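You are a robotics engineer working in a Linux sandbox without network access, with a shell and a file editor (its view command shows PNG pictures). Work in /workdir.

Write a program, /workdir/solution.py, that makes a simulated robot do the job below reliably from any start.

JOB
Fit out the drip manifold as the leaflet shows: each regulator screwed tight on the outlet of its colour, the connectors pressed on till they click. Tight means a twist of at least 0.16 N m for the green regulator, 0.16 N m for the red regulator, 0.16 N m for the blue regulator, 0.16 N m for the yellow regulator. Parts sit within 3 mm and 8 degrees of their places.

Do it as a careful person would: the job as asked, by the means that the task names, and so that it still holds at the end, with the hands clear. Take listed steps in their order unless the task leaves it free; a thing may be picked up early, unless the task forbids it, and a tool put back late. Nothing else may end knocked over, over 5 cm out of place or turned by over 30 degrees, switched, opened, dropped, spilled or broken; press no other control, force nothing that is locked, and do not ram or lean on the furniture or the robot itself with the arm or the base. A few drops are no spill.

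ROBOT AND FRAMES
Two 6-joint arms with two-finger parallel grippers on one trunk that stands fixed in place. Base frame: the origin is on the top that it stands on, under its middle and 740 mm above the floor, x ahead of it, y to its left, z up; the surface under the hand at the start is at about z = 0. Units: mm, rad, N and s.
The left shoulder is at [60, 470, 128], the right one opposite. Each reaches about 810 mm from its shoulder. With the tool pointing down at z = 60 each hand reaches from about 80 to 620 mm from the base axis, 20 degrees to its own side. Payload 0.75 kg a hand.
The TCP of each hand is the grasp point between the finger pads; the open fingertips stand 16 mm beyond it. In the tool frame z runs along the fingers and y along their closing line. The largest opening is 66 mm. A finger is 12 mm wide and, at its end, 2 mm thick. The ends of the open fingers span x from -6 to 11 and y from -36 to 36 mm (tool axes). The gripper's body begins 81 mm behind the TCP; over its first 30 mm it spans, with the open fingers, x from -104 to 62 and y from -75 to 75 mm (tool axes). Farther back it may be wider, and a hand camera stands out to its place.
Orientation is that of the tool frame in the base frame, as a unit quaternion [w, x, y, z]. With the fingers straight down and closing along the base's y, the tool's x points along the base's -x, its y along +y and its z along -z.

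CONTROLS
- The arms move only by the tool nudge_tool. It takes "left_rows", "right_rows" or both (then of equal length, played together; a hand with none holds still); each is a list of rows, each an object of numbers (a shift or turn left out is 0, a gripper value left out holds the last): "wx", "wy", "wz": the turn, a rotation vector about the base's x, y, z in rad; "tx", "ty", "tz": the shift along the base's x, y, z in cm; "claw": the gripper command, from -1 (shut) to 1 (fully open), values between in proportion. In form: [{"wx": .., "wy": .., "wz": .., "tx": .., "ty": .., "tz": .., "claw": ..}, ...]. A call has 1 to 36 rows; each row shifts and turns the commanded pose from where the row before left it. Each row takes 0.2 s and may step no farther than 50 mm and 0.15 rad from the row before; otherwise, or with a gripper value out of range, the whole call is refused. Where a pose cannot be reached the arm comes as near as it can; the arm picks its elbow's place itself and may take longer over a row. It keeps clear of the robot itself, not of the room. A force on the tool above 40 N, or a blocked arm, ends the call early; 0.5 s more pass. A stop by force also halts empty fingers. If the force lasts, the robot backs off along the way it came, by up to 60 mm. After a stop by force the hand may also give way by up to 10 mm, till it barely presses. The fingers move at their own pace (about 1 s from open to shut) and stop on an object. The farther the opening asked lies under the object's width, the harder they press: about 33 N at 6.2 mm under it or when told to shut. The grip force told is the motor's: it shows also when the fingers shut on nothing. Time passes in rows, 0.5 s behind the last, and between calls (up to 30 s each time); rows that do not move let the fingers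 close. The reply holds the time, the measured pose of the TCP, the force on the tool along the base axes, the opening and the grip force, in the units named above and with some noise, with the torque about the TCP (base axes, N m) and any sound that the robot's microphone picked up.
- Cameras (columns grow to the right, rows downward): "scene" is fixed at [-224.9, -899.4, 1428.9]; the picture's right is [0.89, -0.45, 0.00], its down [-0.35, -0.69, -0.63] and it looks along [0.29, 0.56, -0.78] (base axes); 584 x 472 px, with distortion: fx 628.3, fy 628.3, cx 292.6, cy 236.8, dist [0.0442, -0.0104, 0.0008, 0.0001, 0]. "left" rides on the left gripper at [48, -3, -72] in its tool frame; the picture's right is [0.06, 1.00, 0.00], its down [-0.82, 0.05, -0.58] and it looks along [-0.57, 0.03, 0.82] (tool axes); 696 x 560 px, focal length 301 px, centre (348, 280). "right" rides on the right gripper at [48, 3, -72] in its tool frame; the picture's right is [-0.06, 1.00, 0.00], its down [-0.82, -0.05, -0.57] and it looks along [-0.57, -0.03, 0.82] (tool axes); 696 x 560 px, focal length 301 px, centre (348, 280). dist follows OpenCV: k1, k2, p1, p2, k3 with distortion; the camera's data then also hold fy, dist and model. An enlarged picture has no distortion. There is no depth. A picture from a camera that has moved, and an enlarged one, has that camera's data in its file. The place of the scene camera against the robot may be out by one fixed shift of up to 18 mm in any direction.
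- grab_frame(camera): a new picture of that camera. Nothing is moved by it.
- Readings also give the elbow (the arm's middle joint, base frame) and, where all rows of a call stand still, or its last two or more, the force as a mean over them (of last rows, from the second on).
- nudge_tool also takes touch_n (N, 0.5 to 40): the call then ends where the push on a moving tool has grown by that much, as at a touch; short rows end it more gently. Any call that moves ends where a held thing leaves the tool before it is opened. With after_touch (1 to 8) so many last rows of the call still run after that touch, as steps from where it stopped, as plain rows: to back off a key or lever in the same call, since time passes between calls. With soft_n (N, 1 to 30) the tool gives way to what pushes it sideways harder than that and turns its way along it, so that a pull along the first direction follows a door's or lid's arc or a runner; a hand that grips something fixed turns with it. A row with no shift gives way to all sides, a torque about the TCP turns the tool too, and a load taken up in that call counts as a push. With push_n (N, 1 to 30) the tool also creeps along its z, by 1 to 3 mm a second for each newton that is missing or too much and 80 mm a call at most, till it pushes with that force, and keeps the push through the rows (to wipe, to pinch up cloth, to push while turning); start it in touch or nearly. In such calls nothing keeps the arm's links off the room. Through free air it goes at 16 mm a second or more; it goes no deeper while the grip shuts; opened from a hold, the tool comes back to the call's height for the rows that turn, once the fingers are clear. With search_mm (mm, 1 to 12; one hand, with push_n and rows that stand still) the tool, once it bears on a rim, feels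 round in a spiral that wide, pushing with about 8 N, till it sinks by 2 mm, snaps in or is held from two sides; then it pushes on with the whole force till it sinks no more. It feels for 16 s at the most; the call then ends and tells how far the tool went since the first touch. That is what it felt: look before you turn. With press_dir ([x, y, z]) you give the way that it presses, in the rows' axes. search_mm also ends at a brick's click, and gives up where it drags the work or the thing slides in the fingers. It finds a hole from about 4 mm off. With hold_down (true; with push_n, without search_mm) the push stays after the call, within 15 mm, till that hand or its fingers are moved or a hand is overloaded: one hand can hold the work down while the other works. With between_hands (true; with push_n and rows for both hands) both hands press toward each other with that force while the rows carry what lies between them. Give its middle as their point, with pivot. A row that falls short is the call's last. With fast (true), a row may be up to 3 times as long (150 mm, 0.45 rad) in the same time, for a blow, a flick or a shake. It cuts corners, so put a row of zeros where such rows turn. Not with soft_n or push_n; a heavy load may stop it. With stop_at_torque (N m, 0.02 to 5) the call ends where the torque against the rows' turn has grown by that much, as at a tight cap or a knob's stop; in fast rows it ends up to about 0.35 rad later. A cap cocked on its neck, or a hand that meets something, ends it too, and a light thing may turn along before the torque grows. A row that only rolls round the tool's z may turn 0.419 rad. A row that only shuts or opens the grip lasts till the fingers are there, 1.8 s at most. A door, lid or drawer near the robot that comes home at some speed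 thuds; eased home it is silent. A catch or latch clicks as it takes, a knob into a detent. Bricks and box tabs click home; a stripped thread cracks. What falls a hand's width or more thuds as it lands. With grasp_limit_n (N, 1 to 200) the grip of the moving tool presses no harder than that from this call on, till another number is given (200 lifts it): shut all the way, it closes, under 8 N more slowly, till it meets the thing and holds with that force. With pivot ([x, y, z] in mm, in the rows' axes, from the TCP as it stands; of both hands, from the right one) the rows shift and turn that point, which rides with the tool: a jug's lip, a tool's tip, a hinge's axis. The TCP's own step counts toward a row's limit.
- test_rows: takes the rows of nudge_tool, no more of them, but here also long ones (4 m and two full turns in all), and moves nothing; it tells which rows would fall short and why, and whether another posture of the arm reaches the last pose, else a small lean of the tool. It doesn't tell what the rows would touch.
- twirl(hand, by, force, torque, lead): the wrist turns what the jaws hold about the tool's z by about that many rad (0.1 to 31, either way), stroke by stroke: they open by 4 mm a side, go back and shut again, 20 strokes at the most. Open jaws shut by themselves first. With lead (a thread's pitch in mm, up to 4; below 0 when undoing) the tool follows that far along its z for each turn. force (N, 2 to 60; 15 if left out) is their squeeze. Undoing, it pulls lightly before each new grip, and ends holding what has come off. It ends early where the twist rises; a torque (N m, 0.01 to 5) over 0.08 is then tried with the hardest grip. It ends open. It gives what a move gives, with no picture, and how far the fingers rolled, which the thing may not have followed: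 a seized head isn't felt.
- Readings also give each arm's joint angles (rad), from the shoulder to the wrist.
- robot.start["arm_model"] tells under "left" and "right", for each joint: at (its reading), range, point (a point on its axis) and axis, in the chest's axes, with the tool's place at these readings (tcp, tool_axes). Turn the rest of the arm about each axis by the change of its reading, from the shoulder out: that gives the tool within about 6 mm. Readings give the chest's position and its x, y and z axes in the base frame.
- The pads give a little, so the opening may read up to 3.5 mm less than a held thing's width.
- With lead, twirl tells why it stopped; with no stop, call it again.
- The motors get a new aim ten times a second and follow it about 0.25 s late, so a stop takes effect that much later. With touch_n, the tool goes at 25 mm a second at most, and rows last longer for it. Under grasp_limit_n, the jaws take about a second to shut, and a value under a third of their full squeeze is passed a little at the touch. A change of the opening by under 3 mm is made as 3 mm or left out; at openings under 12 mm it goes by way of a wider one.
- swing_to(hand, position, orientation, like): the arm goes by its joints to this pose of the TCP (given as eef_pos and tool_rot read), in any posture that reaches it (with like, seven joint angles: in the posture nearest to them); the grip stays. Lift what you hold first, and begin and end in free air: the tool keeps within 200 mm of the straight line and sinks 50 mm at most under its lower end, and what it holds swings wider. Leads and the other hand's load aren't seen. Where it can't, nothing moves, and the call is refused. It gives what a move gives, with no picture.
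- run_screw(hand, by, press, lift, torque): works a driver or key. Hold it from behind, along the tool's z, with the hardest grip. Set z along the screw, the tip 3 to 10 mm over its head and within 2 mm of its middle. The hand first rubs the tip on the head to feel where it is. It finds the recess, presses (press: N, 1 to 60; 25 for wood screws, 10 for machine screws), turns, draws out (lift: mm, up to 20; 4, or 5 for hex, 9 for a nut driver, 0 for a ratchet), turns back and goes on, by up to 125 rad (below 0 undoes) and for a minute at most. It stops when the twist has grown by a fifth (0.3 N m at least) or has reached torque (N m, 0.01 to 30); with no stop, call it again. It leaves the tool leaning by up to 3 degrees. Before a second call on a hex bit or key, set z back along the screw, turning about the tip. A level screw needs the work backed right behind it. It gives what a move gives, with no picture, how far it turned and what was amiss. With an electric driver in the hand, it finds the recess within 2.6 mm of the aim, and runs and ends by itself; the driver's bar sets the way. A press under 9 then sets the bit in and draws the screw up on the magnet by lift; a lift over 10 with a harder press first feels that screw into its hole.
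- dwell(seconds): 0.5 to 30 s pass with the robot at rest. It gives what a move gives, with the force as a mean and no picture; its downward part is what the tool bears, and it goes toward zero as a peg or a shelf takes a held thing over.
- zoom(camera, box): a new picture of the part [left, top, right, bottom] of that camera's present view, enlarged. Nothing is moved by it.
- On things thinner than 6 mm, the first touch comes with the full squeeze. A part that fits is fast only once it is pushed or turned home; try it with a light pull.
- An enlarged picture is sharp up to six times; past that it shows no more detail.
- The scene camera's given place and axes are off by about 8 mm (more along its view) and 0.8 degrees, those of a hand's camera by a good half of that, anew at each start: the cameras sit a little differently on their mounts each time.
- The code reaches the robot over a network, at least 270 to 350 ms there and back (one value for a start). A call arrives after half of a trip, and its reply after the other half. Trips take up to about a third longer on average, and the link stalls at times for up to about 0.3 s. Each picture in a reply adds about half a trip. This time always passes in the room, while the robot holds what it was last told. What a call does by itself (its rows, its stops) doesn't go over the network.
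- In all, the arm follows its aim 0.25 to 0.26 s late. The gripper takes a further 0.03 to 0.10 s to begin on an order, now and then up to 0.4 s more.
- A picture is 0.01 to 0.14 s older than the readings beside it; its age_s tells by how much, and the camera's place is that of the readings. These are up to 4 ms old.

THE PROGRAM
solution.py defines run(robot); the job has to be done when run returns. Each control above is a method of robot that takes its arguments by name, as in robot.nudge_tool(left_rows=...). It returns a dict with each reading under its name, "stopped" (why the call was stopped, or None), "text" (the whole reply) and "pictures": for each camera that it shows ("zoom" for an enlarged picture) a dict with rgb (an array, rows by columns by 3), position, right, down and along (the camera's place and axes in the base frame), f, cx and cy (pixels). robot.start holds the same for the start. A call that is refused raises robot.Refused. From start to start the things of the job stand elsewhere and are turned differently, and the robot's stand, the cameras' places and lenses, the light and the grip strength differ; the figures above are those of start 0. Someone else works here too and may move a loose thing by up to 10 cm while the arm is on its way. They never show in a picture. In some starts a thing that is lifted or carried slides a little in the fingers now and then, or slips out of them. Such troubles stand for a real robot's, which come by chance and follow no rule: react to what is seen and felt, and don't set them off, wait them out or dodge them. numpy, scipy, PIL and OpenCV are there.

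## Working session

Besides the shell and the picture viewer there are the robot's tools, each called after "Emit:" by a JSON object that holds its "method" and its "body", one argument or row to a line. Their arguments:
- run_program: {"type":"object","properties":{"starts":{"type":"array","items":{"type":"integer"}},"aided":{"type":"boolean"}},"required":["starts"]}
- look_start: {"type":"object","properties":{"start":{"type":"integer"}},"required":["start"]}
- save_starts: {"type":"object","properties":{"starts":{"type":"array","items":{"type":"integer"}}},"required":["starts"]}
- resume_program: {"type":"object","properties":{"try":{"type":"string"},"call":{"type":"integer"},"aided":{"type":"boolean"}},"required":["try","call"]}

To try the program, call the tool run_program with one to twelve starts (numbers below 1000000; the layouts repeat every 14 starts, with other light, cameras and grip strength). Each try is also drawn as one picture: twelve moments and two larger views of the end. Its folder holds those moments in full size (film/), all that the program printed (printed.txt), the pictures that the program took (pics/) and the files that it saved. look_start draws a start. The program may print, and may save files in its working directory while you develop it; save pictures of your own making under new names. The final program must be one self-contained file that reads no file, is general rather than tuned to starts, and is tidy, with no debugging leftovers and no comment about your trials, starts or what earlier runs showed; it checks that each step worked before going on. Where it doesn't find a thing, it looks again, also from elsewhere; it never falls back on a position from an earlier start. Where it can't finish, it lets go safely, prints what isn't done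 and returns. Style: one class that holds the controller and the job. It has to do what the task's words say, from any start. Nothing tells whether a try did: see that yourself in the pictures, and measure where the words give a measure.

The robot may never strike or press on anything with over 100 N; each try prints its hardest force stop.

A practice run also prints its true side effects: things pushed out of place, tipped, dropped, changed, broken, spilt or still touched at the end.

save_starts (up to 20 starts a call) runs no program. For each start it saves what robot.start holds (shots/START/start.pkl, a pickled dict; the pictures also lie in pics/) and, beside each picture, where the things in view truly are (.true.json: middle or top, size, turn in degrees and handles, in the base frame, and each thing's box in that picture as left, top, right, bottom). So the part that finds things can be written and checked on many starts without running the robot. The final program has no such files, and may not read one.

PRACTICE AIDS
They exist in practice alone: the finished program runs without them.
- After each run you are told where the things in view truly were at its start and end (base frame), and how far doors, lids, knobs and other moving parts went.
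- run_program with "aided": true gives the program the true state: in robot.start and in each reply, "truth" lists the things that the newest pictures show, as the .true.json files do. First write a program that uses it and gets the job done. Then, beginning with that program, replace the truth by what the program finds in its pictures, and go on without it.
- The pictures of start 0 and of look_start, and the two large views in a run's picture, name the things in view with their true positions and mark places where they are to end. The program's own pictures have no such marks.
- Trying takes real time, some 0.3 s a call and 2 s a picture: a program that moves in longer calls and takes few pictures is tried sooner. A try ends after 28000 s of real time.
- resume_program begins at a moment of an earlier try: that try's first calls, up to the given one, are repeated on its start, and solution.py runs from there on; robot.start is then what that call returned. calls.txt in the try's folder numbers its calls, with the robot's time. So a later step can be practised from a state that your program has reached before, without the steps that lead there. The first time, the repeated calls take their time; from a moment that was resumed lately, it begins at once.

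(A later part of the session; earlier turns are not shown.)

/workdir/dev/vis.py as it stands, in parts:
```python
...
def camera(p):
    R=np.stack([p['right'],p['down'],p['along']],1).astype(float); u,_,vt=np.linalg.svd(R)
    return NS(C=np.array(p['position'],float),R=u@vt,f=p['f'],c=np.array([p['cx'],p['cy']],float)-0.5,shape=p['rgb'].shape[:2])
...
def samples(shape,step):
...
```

```bash
mkdir -p /workdir/src; cd /workdir/src; cat > a_head.py <<'EOF'
"""Fit out the drip manifold: strainers, collars, regulators, then hose connectors.

The arms' readings are some millimetres and degrees off, so one Kalman filter holds the errors of
both arms, the cameras' mounts and the poses of all things.  Each picture corrects it by fitting
the things' outlines to the edges that it shows.  Lengths are in mm, angles in rad.
"""
from types import SimpleNamespace as Record

import cv2
import numpy as np
from scipy.spatial.transform import Rotation

HANDS = {"left": 1, "right": -1}
JOINTS = [0, 1, 3, 4, 5, 6]
COLOURS = ("green", "red", "blue", "yellow")
UP = np.array([0.0, 0.0, 1.0])
EYE = np.eye(3)
POINTING_DOWN = np.diag([-1.0, 1.0, -1.0])
TIP = 16.0        # from the TCP to the fingertips
WRIST = 200.0     # from the TCP back to the wrist's centre
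STRETCH = 596.0   # from the shoulder to the wrist's centre, at the most
BOARD = 9.0       # top of the board over the table

# An arm's unknowns, with their spreads: joint offsets, sag of shoulder and elbow, shift of the
# stand, what is left over at the tool (it fades as the arm moves on), and the camera's mount.
OFFSETS, SAG, STAND, SLACK, MOUNT = (slice(0, 6), slice(6, 8), slice(8, 11), slice(11, 17),
                                     slice(17, 23))
ARM_SPREAD = np.r_[0.03, 0.015, 0.015, [0.06] * 3, [0.015] * 2, [8.0] * 3,
                   [0.5] * 3, [0.003] * 3, [5.0] * 3, [0.008] * 3]

# Profiles of the round things, from the foot up.  A row: radius, height, fillet, how its circle
# shows (1 as a silhouette, 2 as a change of colour too), and whether the wall above it shows.
PROFILES = {
    "strainer": [(0, 0.4, 0, 0, 0), (8.0, 0.4, 1, 1, 1), (7.9, 3, 0, 0, 0), (7.3, 3.1, 0, 0, 0),
                 (7.3, 26.5, 0, 0, 0), (7.8, 26.6, 0, 2, 1), (8.0, 30.6, 0, 1, 0),
                 (6.55, 32.2, 0, 1, 0), (0, 32.2, 0, 0, 0)],
    "collar": [(10, 0, 0, 0, 0), (12.4, 0, 1, 1, 1), (12.4, 11.6, 1.2, 1, 0),
               (8.7, 12.4, 1.2, 1, 0), (8.7, 0, 1, 1, 0), (10, 0, 0, 0, 0)],
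    "regulator": [(0, 0.25, 0, 0, 0), (17.6, 0.25, 0.5, 1, 1), (18.25, 22.25, 0.5, 1, 0),
                  (17.1, 22.35, 0, 0, 1), (16.85, 45.5, 1, 1, 0), (15.2, 46.5, 0, 2, 0),
                  (15.5, 49.6, 1, 1, 0), (7.8, 49.6, 0, 0, 1), (7.6, 61.9, 0, 0, 0),
                  (8.3, 62.0, 0, 2, 0), (8.2, 65.1, 0, 2, 0), (7.65, 65.2, 0, 0, 1),
                  (7.75, 66.7, 0, 1, 0), (6.0, 68.5, 0, 1, 0), (0, 68.5, 0, 0, 0)],
    "connector": [(0, 0.1, 0, 0, 0), (14.2, 0.1, 0.3, 1, 1), (14.7, 17.4, 0, 1, 0),
                  (12.95, 20.6, 0, 2, 1), (13.3, 32.6, 0, 1, 0), (6.25, 35, 0, 0, 1),
                  (6.6, 51, 0, 1, 1), (5.2, 56.6, 0, 1, 0), (0, 56.6, 0, 0, 0)],
    "outlet": [(0, -0.3, 0, 0, 0), (17.15, -0.3, 1.5, 1, 1), (17.15, 7.65, 1.5, 1, 0),
               (12.9, 6.85, 0, 2, 1), (12.85, 21, 1.5, 1, 0), (9.25, 23.2, 1.5, 1, 0),
               (9, 1, 0, 0, 0), (0, 1, 0, 0, 0)],
}

# The manifold's frame lies on the board under its middle; y runs along the pipe.
OUTLETS = np.array([[0.0, y, 60.0] for y in (120, 40, -40, -120)])
LABEL = np.array([-47.55, 0.0, -41.7])          # middle of a label, from its outlet
LABEL_FRAMES = ((9.6, 30.1), (4.7, 25.2))       # half sizes of its coloured and its white field
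PIPE_HEIGHT, PIPE_RADIUS = 37.0, 24.0

# A finger as half-spaces n . (x, y outward from the pad, z) <= limit, and its three clearest edges.
FINGER_NORMALS = np.array([[0, 0, 1], [0, 0, -1], [0, -1, -0.1], [0, 1, 0.46], [1, 0, 0.19],
                           [-1, 0, 0.37]])
FINGER_LIMITS = np.array([16.0, 81.0, -1.6, 9.1, 11.8, 7.3])
FINGER_EDGES = (((8.75, 0, 16), (-1.4, -0.11, 15.8), 10),
                ((-1.4, -0.11, 15.8), (-18.26, 4.61, -30), 30),
                ((8.34, 1.68, 16.23), (13.71, 14, -11.24), 20))

# Per kind of part: the colour that gives it away, with the height and the size of that patch; the
# grip (fingertips over the foot, offset along the tool's x, width, squeeze); its foot when it is
# fitted and the top of what it goes onto, both over the outlet's origin.
KINDS = {
    "strainer": Record(colour="white", patch=(31, 15), tips=21.0, offset=3.0, width=16, squeeze=10,
                       seat=1.0, mouth=22.5),
    "collar": Record(colour="red", patch=(8, 27), tips=3.0, offset=3.0, width=25, squeeze=6,
                     seat=22.0, mouth=33.0),
    "regulator": Record(colour=None, patch=(22, 42), tips=25.0, offset=0.0, width=34, squeeze=25,
                        seat=8.0, mouth=34.5),
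    "connector": Record(colour="dark", patch=(25, 40), tips=5.0, offset=1.5, width=29, squeeze=30,
                        seat=58.0, mouth=78.0),
}


EOF
cat > b_geom.py <<'EOF'
def unit(v):
    return v / np.maximum(np.linalg.norm(v, axis=-1, keepdims=True), 1e-12)


def length(v):
    return float(np.linalg.norm(v))


def turn(rotvec):
    return cv2.Rodrigues(np.asarray(rotvec, float))[0]


def rotvec(matrix):
    return Rotation.from_matrix(matrix).as_rotvec()


def between(a, b):
    """The least rotation that takes direction a to direction b."""
    cross = np.cross(a, b)
    return turn(unit(cross) * np.arctan2(length(cross), a @ b))


def downward(yaw):
    return turn(UP * yaw) @ POINTING_DOWN


def twists(point, axes):
    """Columns (v, w): shifts along the axes, then turns about them through the point."""
    return np.block([[axes, np.cross(point, axes.T).T], [np.zeros((3, 3)), axes]])


def forward(model, joints, chest):
    """Points on the joints' axes, these axes and the tool's pose, as the motors read them."""
    rot, shift, points, axes = EYE, np.zeros(3), [], []
    for j, angle in zip(JOINTS, joints):
        point, axis = rot @ model["point"][j] + shift, unit(rot @ model["axis"][j])
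        step = turn(axis * (angle - model["at"][j]))
        rot, shift = step @ rot, step @ (shift - point) + point
        points.append(point + chest)
        axes.append(axis)
    return Record(points=np.array(points), axes=np.array(axes),
                  tcp=rot @ model["tcp"] + shift + chest, rot=rot @ np.array(model["tool_axes"]).T)


def lathe(profile):
    """A solid of revolution: its profile, the walls' normals and a grid of what lies inside."""
    rows = np.array(profile, float)
    steps = np.diff(rows[:, :2], axis=0)
    radius, height = rows[:, :2].max(0)
    corners = np.c_[np.where(rows[:, 0] > 0, rows[:, 0], -3), rows[:, 1] + 2]
    grid = np.zeros((int(4 * height + 16), int(4 * radius + 8)), np.uint8)
    cv2.fillPoly(grid, [np.round(corners * 64).astype(np.int32)], 1, shift=4)
    inside = cv2.distanceTransform(grid, cv2.DIST_L2, 3) > 1.8 + 1.2 * rows[:, 2].max()
    shape = Record(rows=rows, normals=unit(np.c_[steps[:, 1], -steps[:, 0]]), inside=inside,
                   radius=radius, height=height)
    shape.samples = {step: profile_samples(shape, step) for step in (1.0, 1.5, 2.2, 3.2)}
    return shape


def profile_samples(shape, step):
    """Places on the circles and on the walls of a shape where its outline may run."""
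    circles, walls = [], []
    for k in range(1, len(shape.rows) - 1):
        corner, (fillet, mark, wall) = shape.rows[k, :2], shape.rows[k, 2:]
        below, above = shape.normals[k - 1], shape.normals[k]
        if mark:
            centre = corner - fillet * (below + above) / (1 + below @ above)
            convex = below[0] * above[1] - below[1] * above[0] > 0.05
            angles = np.linspace(-np.pi, np.pi, int(2 * np.pi * corner[0] / step), endpoint=False)
            circles += [(*centre, fillet, *below, *above, angle, mark, convex) for angle in angles]
        if wall:
            run = shape.rows[k + 1, :2] - corner
            places = np.arange(fillet + step / 2, length(run) - shape.rows[k + 1, 2], step)
            walls += [(*(corner + unit(run) * s), *above, side) for s in places for side in (1, -1)]
    return np.array(circles), np.array(walls)


def outline(shape, eye, step):
    """Points and tangents of a shape's edges as seen from the eye, all in the shape's frame."""
    circles, walls = shape.samples[min(shape.samples, key=lambda s: abs(s - step))]
    distance = max(np.hypot(eye[0], eye[1]), 1e-6)
    below, above, angle = circles[:, 3:5], circles[:, 5:7], circles[:, 7]
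    sight = unit(np.c_[distance * np.cos(angle) - circles[:, 0], eye[2] - circles[:, 1]])
    facing = np.c_[(sight * below).sum(1), (sight * above).sum(1)]
    rim = (facing.prod(1) < 0) & (circles[:, 9] > 0)
    grazing = np.c_[sight[:, 1], -sight[:, 0]]
    grazing *= np.sign((grazing * (below + above)).sum(1, keepdims=True))
    place = circles[:, :2] + circles[:, 2:3] * np.where(rim[:, None], grazing, unit(below + above))
    shown = rim | ((circles[:, 8] > 1) & (facing.min(1) > 0.12))
    cosine = (walls[:, 0] - walls[:, 3] * (eye[2] - walls[:, 1]) / walls[:, 2]) / distance
    sides = np.c_[walls[:, :2], walls[:, 4] * np.arccos(np.clip(cosine, -1, 1)),
                  -walls[:, 3], walls[:, 2], 0 * cosine]
    rows = np.r_[np.c_[place, angle, np.tile(UP, (len(angle), 1))][shown], sides[abs(cosine) < 0.98]]
    angle = rows[:, 2] + np.arctan2(eye[1], eye[0])
    out = np.c_[np.cos(angle), np.sin(angle), 0 * angle]
    return (rows[:, :1] * out + rows[:, 1:2] * UP,
            rows[:, 3:4] * out + rows[:, 4:5] * UP + rows[:, 5:6] * np.cross(UP, out))


def straight_edges(edges):
    """Points and tangents along edges given as (one end, other end, number of points)."""
    points = [np.linspace(a, b, n + 2)[1:-1] for a, b, n in edges]
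    tangents = [np.tile(unit(np.subtract(b, a)), (n, 1)) for a, b, n in edges]
    return np.concatenate(points), np.concatenate(tangents)


def label_edges(outlet):
    edges = []
    for x, y in LABEL_FRAMES:
        corners = outlet + LABEL + np.array([[x, y, 0], [-x, y, 0], [-x, -y, 0], [x, -y, 0]])
        edges += [(a, b, int(length(a - b) / 4)) for a, b in zip(corners, np.roll(corners, 1, 0))]
    return straight_edges(edges)


def finger_edges(gap):
    points, tangents = straight_edges(FINGER_EDGES)
    points[:, 1] += gap / 2
    return np.r_[points, points * [1, -1, 1]], np.r_[tangents, tangents * [1, -1, 1]]


def behind_shape(shape, points, eye):
    """Which points the shape hides from the eye, all in the shape's frame."""
    rays = unit(eye - points)
    middle, reach = UP * shape.height / 2, np.hypot(shape.radius, shape.height / 2)
    nearest = ((middle - points) * rays).sum(1)
    near = np.linalg.norm(points + nearest[:, None] * rays - middle, axis=1) < reach
    near &= nearest > -reach
    hidden = np.zeros(len(points), bool)
    if near.any():
        along = nearest[near, None] + np.arange(-reach, reach, 0.8)
        probes = points[near, None] + along[..., None] * rays[near, None]
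        rows, columns = shape.inside.shape
        row = np.clip((4 * probes[..., 2] + 8).astype(int), 0, rows - 1)
        column = np.minimum((4 * np.hypot(probes[..., 0], probes[..., 1])).astype(int), columns - 1)
        hidden[near] = (shape.inside[row, column] & (along > 0.5)).any(1)
    return hidden


def behind_fingers(points, eye, gap, margin):
    """Which points the fingers hide from the eye, all in the tool's frame."""
    hidden = np.zeros(len(points), bool)
    for side in (1, -1):
        start = points * [1, side, 1] - [0, gap / 2, 0]
        room = FINGER_LIMITS + margin - start @ FINGER_NORMALS.T
        rate = ((eye - points) * [1, side, 1]) @ FINGER_NORMALS.T + 1e-9
        enter = np.where(rate < 0, room / rate, 0).max(1)
        leave = np.where(rate > 0, room / rate, 1).min(1)
        hidden |= enter < leave
    return hidden


def behind_pipe(points, eye):
    """Which points the pipe hides from the eye, all in the manifold's frame."""
    start = points[:, ::2] - [0, PIPE_HEIGHT]
    rays = unit(eye[::2] - points[:, ::2])
    nearest = -(start * rays).sum(1)
    miss = np.linalg.norm(start + nearest[:, None] * rays, axis=1)
    return (nearest > 0) & (miss < PIPE_RADIUS) & (abs(points[:, 1]) < 200)


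def project(camera, points):
    local = (points - camera.eye) @ camera.axes
    depth = np.maximum(local[..., 2], 1e-3)
    return camera.centre + camera.f * local[..., :2] / depth[..., None], depth


def cast(camera, pixels, height):
    """Where the rays through these pixels meet a level plane."""
    rays = np.c_[(pixels - camera.centre) / camera.f, np.ones(len(pixels))] @ camera.axes.T
    return camera.eye + rays * ((height - camera.eye[2]) / np.minimum(rays[:, 2], -1e-3))[:, None]


def edge_normals(camera, points, tangents):
    """Pixels of edge points, the edges' normals, and how far a twist shifts them along these."""
    pixels, depth = project(camera, points)
    along = unit(project(camera, points + 0.05 * tangents)[0] - pixels)
    normals = np.c_[along[:, 1], -along[:, 0]]
    slant = (normals * (pixels - camera.centre)).sum(1) / camera.f
    rate = np.c_[normals, -slant] * (camera.f / depth)[:, None] @ camera.axes.T
    return pixels, normals, np.c_[rate, np.cross(points, rate)]


def sample(image, pixels):
    pixels = np.asarray(pixels, np.float32)
    return cv2.remap(image, pixels[..., 0], pixels[..., 1], cv2.INTER_LINEAR,
                     borderMode=cv2.BORDER_REPLICATE)


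def opponent_colours(rgb):
    mix = np.array([[0.33, 0.33, 0.33], [0.8, -0.8, 0], [0.45, 0.45, -0.9]], np.float32)
    return cv2.transform(cv2.GaussianBlur(rgb.astype(np.float32), (0, 0), 0.8), mix)


def nearest_edges(image, pixels, normals, radius):
    """For each pixel: how far along its normal an edge lies, and how distinct that is (0 to 1)."""
    steps = np.arange(-radius - 1, radius + 1.01, 0.5)
    line = pixels[:, None] + steps[:, None] * normals[:, None]
    aside = (normals[:, ::-1] * [-1.3, 1.3])[:, None]
    profile = (sample(image, line - aside) + sample(image, line) + sample(image, line + aside)) / 3
    rise = np.linalg.norm(profile[:, 2:] - profile[:, :-2], axis=2)
    before, here, after, steps = rise[:, :-2], rise[:, 1:-1], rise[:, 2:], steps[2:-2]
    contrast = here / (profile[:, 2:-2, 0] + 35) * ((here >= before) & (here > after))
    best = np.arange(len(pixels)), (np.sqrt(contrast) * np.exp(-0.8 * (steps / radius) ** 2)).argmax(1)
    bend = np.minimum(before[best] - 2 * here[best] + after[best], -1e-6)
    offset = steps[best[1]] + np.clip(0.25 * (before[best] - after[best]) / bend, -0.25, 0.25)
    return offset, np.clip(contrast[best] / 0.07, 0, 1) ** 2


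def edge_directions(image, scale):
    """Eight maps of the picture, resized: how much of an edge there is across each direction."""
    small = cv2.resize(image, None, fx=scale, fy=scale, interpolation=cv2.INTER_AREA)
    small = cv2.GaussianBlur(small, (0, 0), 0.8)
    dx, dy = cv2.Sobel(small, -1, 1, 0), cv2.Sobel(small, -1, 0, 1)
    norm = (8 * (small[..., 0] + 35)) ** -2
    xx, xy, yy = (cv2.transform(a * b, np.ones((1, 3))) * norm for a, b in ((dx, dx), (dx, dy), (dy, dy)))
    maps = np.stack([np.sqrt(np.clip(float(c * c) * xx + float(2 * c * s) * xy + float(s * s) * yy, 0, 0.005))
                     for c, s in zip(np.cos(np.arange(8) * np.pi / 8), np.sin(np.arange(8) * np.pi / 8))])
    return maps - maps.mean(0)


def best_shift(maps, pixels, normals, radius):
    """The shift of an outline, within the radius, that lays it best on the edges; and its score."""
    every = slice(None, None, 1 + len(pixels) // 130)
    direction = np.round(np.arctan2(normals[every, 1], normals[every, 0]) * 8 / np.pi).astype(int) % 8
    u, v = np.round(pixels[every]).astype(int).T
    steps = np.arange(-int(radius), int(radius) + 1)
    rows = np.clip(v[:, None] + steps, 0, maps.shape[1] - 1)
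    columns = np.clip(u[:, None] + steps, 0, maps.shape[2] - 1)
    score = maps[direction[:, None, None], rows[:, :, None], columns[:, None, :]].mean(0)
    score *= np.exp(-0.3 * (steps[:, None] ** 2 + steps ** 2) / radius ** 2)
    row, column = np.unravel_index(score.argmax(), score.shape)
    return np.array([steps[column], steps[row]], float), score.max()


def wood_colour(rgb):
    """The board's colour in this picture, or None where it shows too little of it."""
    pixels = rgb[::4, ::4].reshape(-1, 3) + 1.0
    warm, yellow = np.log(pixels[:, :2] / pixels[:, 1:]).T
    wood = (abs(warm - 0.28) < 0.2) & (abs(yellow - 0.38) < 0.28) & (pixels[:, 0] > 120)
    return np.median(pixels[wood], axis=0) if wood.mean() > 0.06 else None


def colour_masks(rgb, wood):
    """Where the picture shows each of the colours that matter, judged against the board's."""
    logs = np.log((cv2.GaussianBlur(rgb, (0, 0), 0.8) + np.float32(8)) / (wood + 8).astype(np.float32))
    light, warm, yellow = logs.mean(2), logs[..., 0] - logs[..., 1], logs[..., 1] - logs[..., 2]
    standing_out = cv2.morphologyEx(logs[..., 2], cv2.MORPH_TOPHAT, np.ones((61, 61), np.uint8))
    return {"red": (warm > 0.3) & (yellow < 0.25),
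            "green": (warm < -0.42) & (yellow > -0.05),
            "blue": (yellow < -0.55) & (warm < -0.2),
            "yellow": (yellow > 0.4) & (abs(warm) < 0.2),
            "white": (logs[..., 2] > 0.3) & (yellow < -0.16) & (standing_out > 0.3),
            "dark": (light < -0.6) & (yellow < -0.14) & (yellow > -0.55) & (warm < 0.03),
            "wood": (warm > -0.12) & (warm < 0.15) & (abs(yellow) < 0.2)}


def blobs(mask):
    """The convex hulls of a mask's patches, each with the number of pixels within its border."""
    closed = cv2.morphologyEx(mask.astype(np.uint8), cv2.MORPH_CLOSE, np.ones((3, 3), np.uint8))
    borders = cv2.findContours(closed, cv2.RETR_EXTERNAL, cv2.CHAIN_APPROX_SIMPLE)[0]
    return [(cv2.convexHull(border)[:, 0].astype(float), cv2.contourArea(border))
            for border in borders if cv2.contourArea(border) > 20]


def footprint(camera, hull, height):
    """Middle, short side and long side of the rectangle round a blob laid on a level plane."""
    middle, sides, _ = cv2.minAreaRect(cast(camera, hull, height)[:, :2].astype(np.float32))
    return np.r_[middle, height], min(sides), max(sides)


SHAPES = {kind: lathe(profile) for kind, profile in PROFILES.items()}


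EOF
python3 - <<'EOF'
import pickle,numpy as np
st=pickle.load(open('/workdir/shots/5/start.pkl','rb'))
from scipy.spatial.transform import Rotation as R
for k in range(14):
  st=pickle.load(open(f'/workdir/shots/{k}/start.pkl','rb'))
  for h in('left','right'):
    q=st[h+'_tool_rot']; M=R.from_quat([q[1],q[2],q[3],q[0]]).as_matrix(); T=np.array(st['arm_model'][h]['tool_axes'])
    print(k,h,np.abs(M-T.T).max().round(4),np.abs(M-T).max().round(4),st['arm_model'][h]['point'][0],st['chest position'],st[h+'_eef_pos'],st['pictures'][h]['f'])
EOF
```

```text
0 left 0.0006 0.0165 [60.0, 470.0, -48.0] [0.1, -0.0, 127.9] [327.1, 132.4, 279.6] 300.8
0 right 0.0007 0.0243 [60.0, -470.0, -48.0] [0.1, -0.0, 127.9] [332.3, -117.5, 239.1] 300.8
1 left 0.0004 0.0204 [60.0, 470.0, -48.0] [0.1, -0.0, 127.8] [309.1, 170.8, 239.7] 300.8
1 right 0.001 0.021 [60.0, -470.0, -48.0] [0.1, -0.0, 127.8] [334.8, -109.6, 268.4] 300.8
2 left 0.0011 0.0171 [60.0, 470.0, -48.0] [0.0, -0.0, 128.0] [325.4, 136.8, 240.1] 300.8
2 right 0.0012 0.0159 [60.0, -470.0, -48.0] [0.0, -0.0, 128.0] [262.5, -118.9, 288.4] 300.8
3 left 0.0013 0.0171 [60.0, 470.0, -48.0] [-0.1, -0.0, 127.9] [316.7, 156.2, 281.2] 300.8
3 right 0.0013 0.0159 [60.0, -470.0, -48.0] [-0.1, -0.0, 127.9] [269.5, -103.0, 291.9] 300.8
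4 left 0.0003 0.02 [60.0, 470.0, -48.0] [0.1, 0.1, 128.1] [338.5, 96.7, 239.0] 300.8
4 right 0.0014 0.0174 [60.0, -470.0, -48.0] [0.1, 0.1, 128.1] [310.0, -169.3, 290.9] 300.8
5 left 0.0013 0.0213 [60.0, 470.0, -48.0] [0.1, -0.0, 127.9] [302.5, 181.5, 239.8] 300.8
5 right 0.0011 0.0109 [60.0, -470.0, -48.0] [0.1, -0.0, 127.9] [276.8, -83.4, 279.8] 300.8
6 left 0.0004 0.0202 [60.0, 470.0, -48.0] [-0.1, 0.1, 127.8] [327.1, 131.2, 239.2] 300.8
6 right 0.0002 0.0199 [60.0, -470.0, -48.0] [-0.1, 0.1, 127.8] [341.1, -91.4, 238.4] 300.8
7 left 0.001 0.0152 [60.0, 470.0, -48.0] [-0.2, 0.2, 127.9] [276.2, 83.5, 273.1] 300.8
7 right 0.0016 0.017 [60.0, -470.0, -48.0] [-0.2, 0.2, 127.9] [320.6, -147.9, 240.1] 300.8
8 left 0.0011 0.017 [60.0, 470.0, -48.0] [-0.0, -0.1, 128.2] [274.7, 88.0, 285.0] 300.8
8 right 0.0016 0.0204 [60.0, -470.0, -48.0] [-0.0, -0.1, 128.2] [346.7, -232.1, 240.2] 300.8
9 left 0.0008 0.0202 [60.0, 470.0, -48.0] [0.1, -0.1, 128.0] [340.1, 92.1, 239.0] 300.8
9 right 0.001 0.013 [60.0, -470.0, -48.0] [0.1, -0.1, 128.0] [306.1, -175.1, 296.6] 300.8
10 left 0.0008 0.0155 [60.0, 470.0, -48.0] [-0.0, -0.0, 128.1] [279.3, 72.5, 287.0] 300.8
10 right 0.0009 0.0167 [60.0, -470.0, -48.0] [-0.0, -0.0, 128.1] [290.0, -201.5, 280.3] 300.8
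11 left 0.0007 0.0167 [60.0, 470.0, -48.0] [0.1, 0.1, 127.9] [327.8, 131.7, 272.9] 300.8
11 right 0.0009 0.0169 [60.0, -470.0, -48.0] [0.1, 0.1, 127.9] [324.2, -139.4, 270.5] 300.8
12 left 0.0014 0.0174 [60.0, 470.0, -48.0] [-0.0, 0.1, 128.2] [338.1, 100.7, 238.8] 300.8
12 right 0.0018 0.0138 [60.0, -470.0, -48.0] [-0.0, 0.1, 128.2] [295.6, -193.5, 276.8] 300.8
13 left 0.0015 0.0174 [60.0, 470.0, -48.0] [0.1, -0.0, 128.0] [315.1, 159.2, 239.4] 300.8
13 right 0.0006 0.0234 [60.0, -470.0, -48.0] [0.1, -0.0, 128.0] [323.9, -139.4, 239.5] 300.8
```

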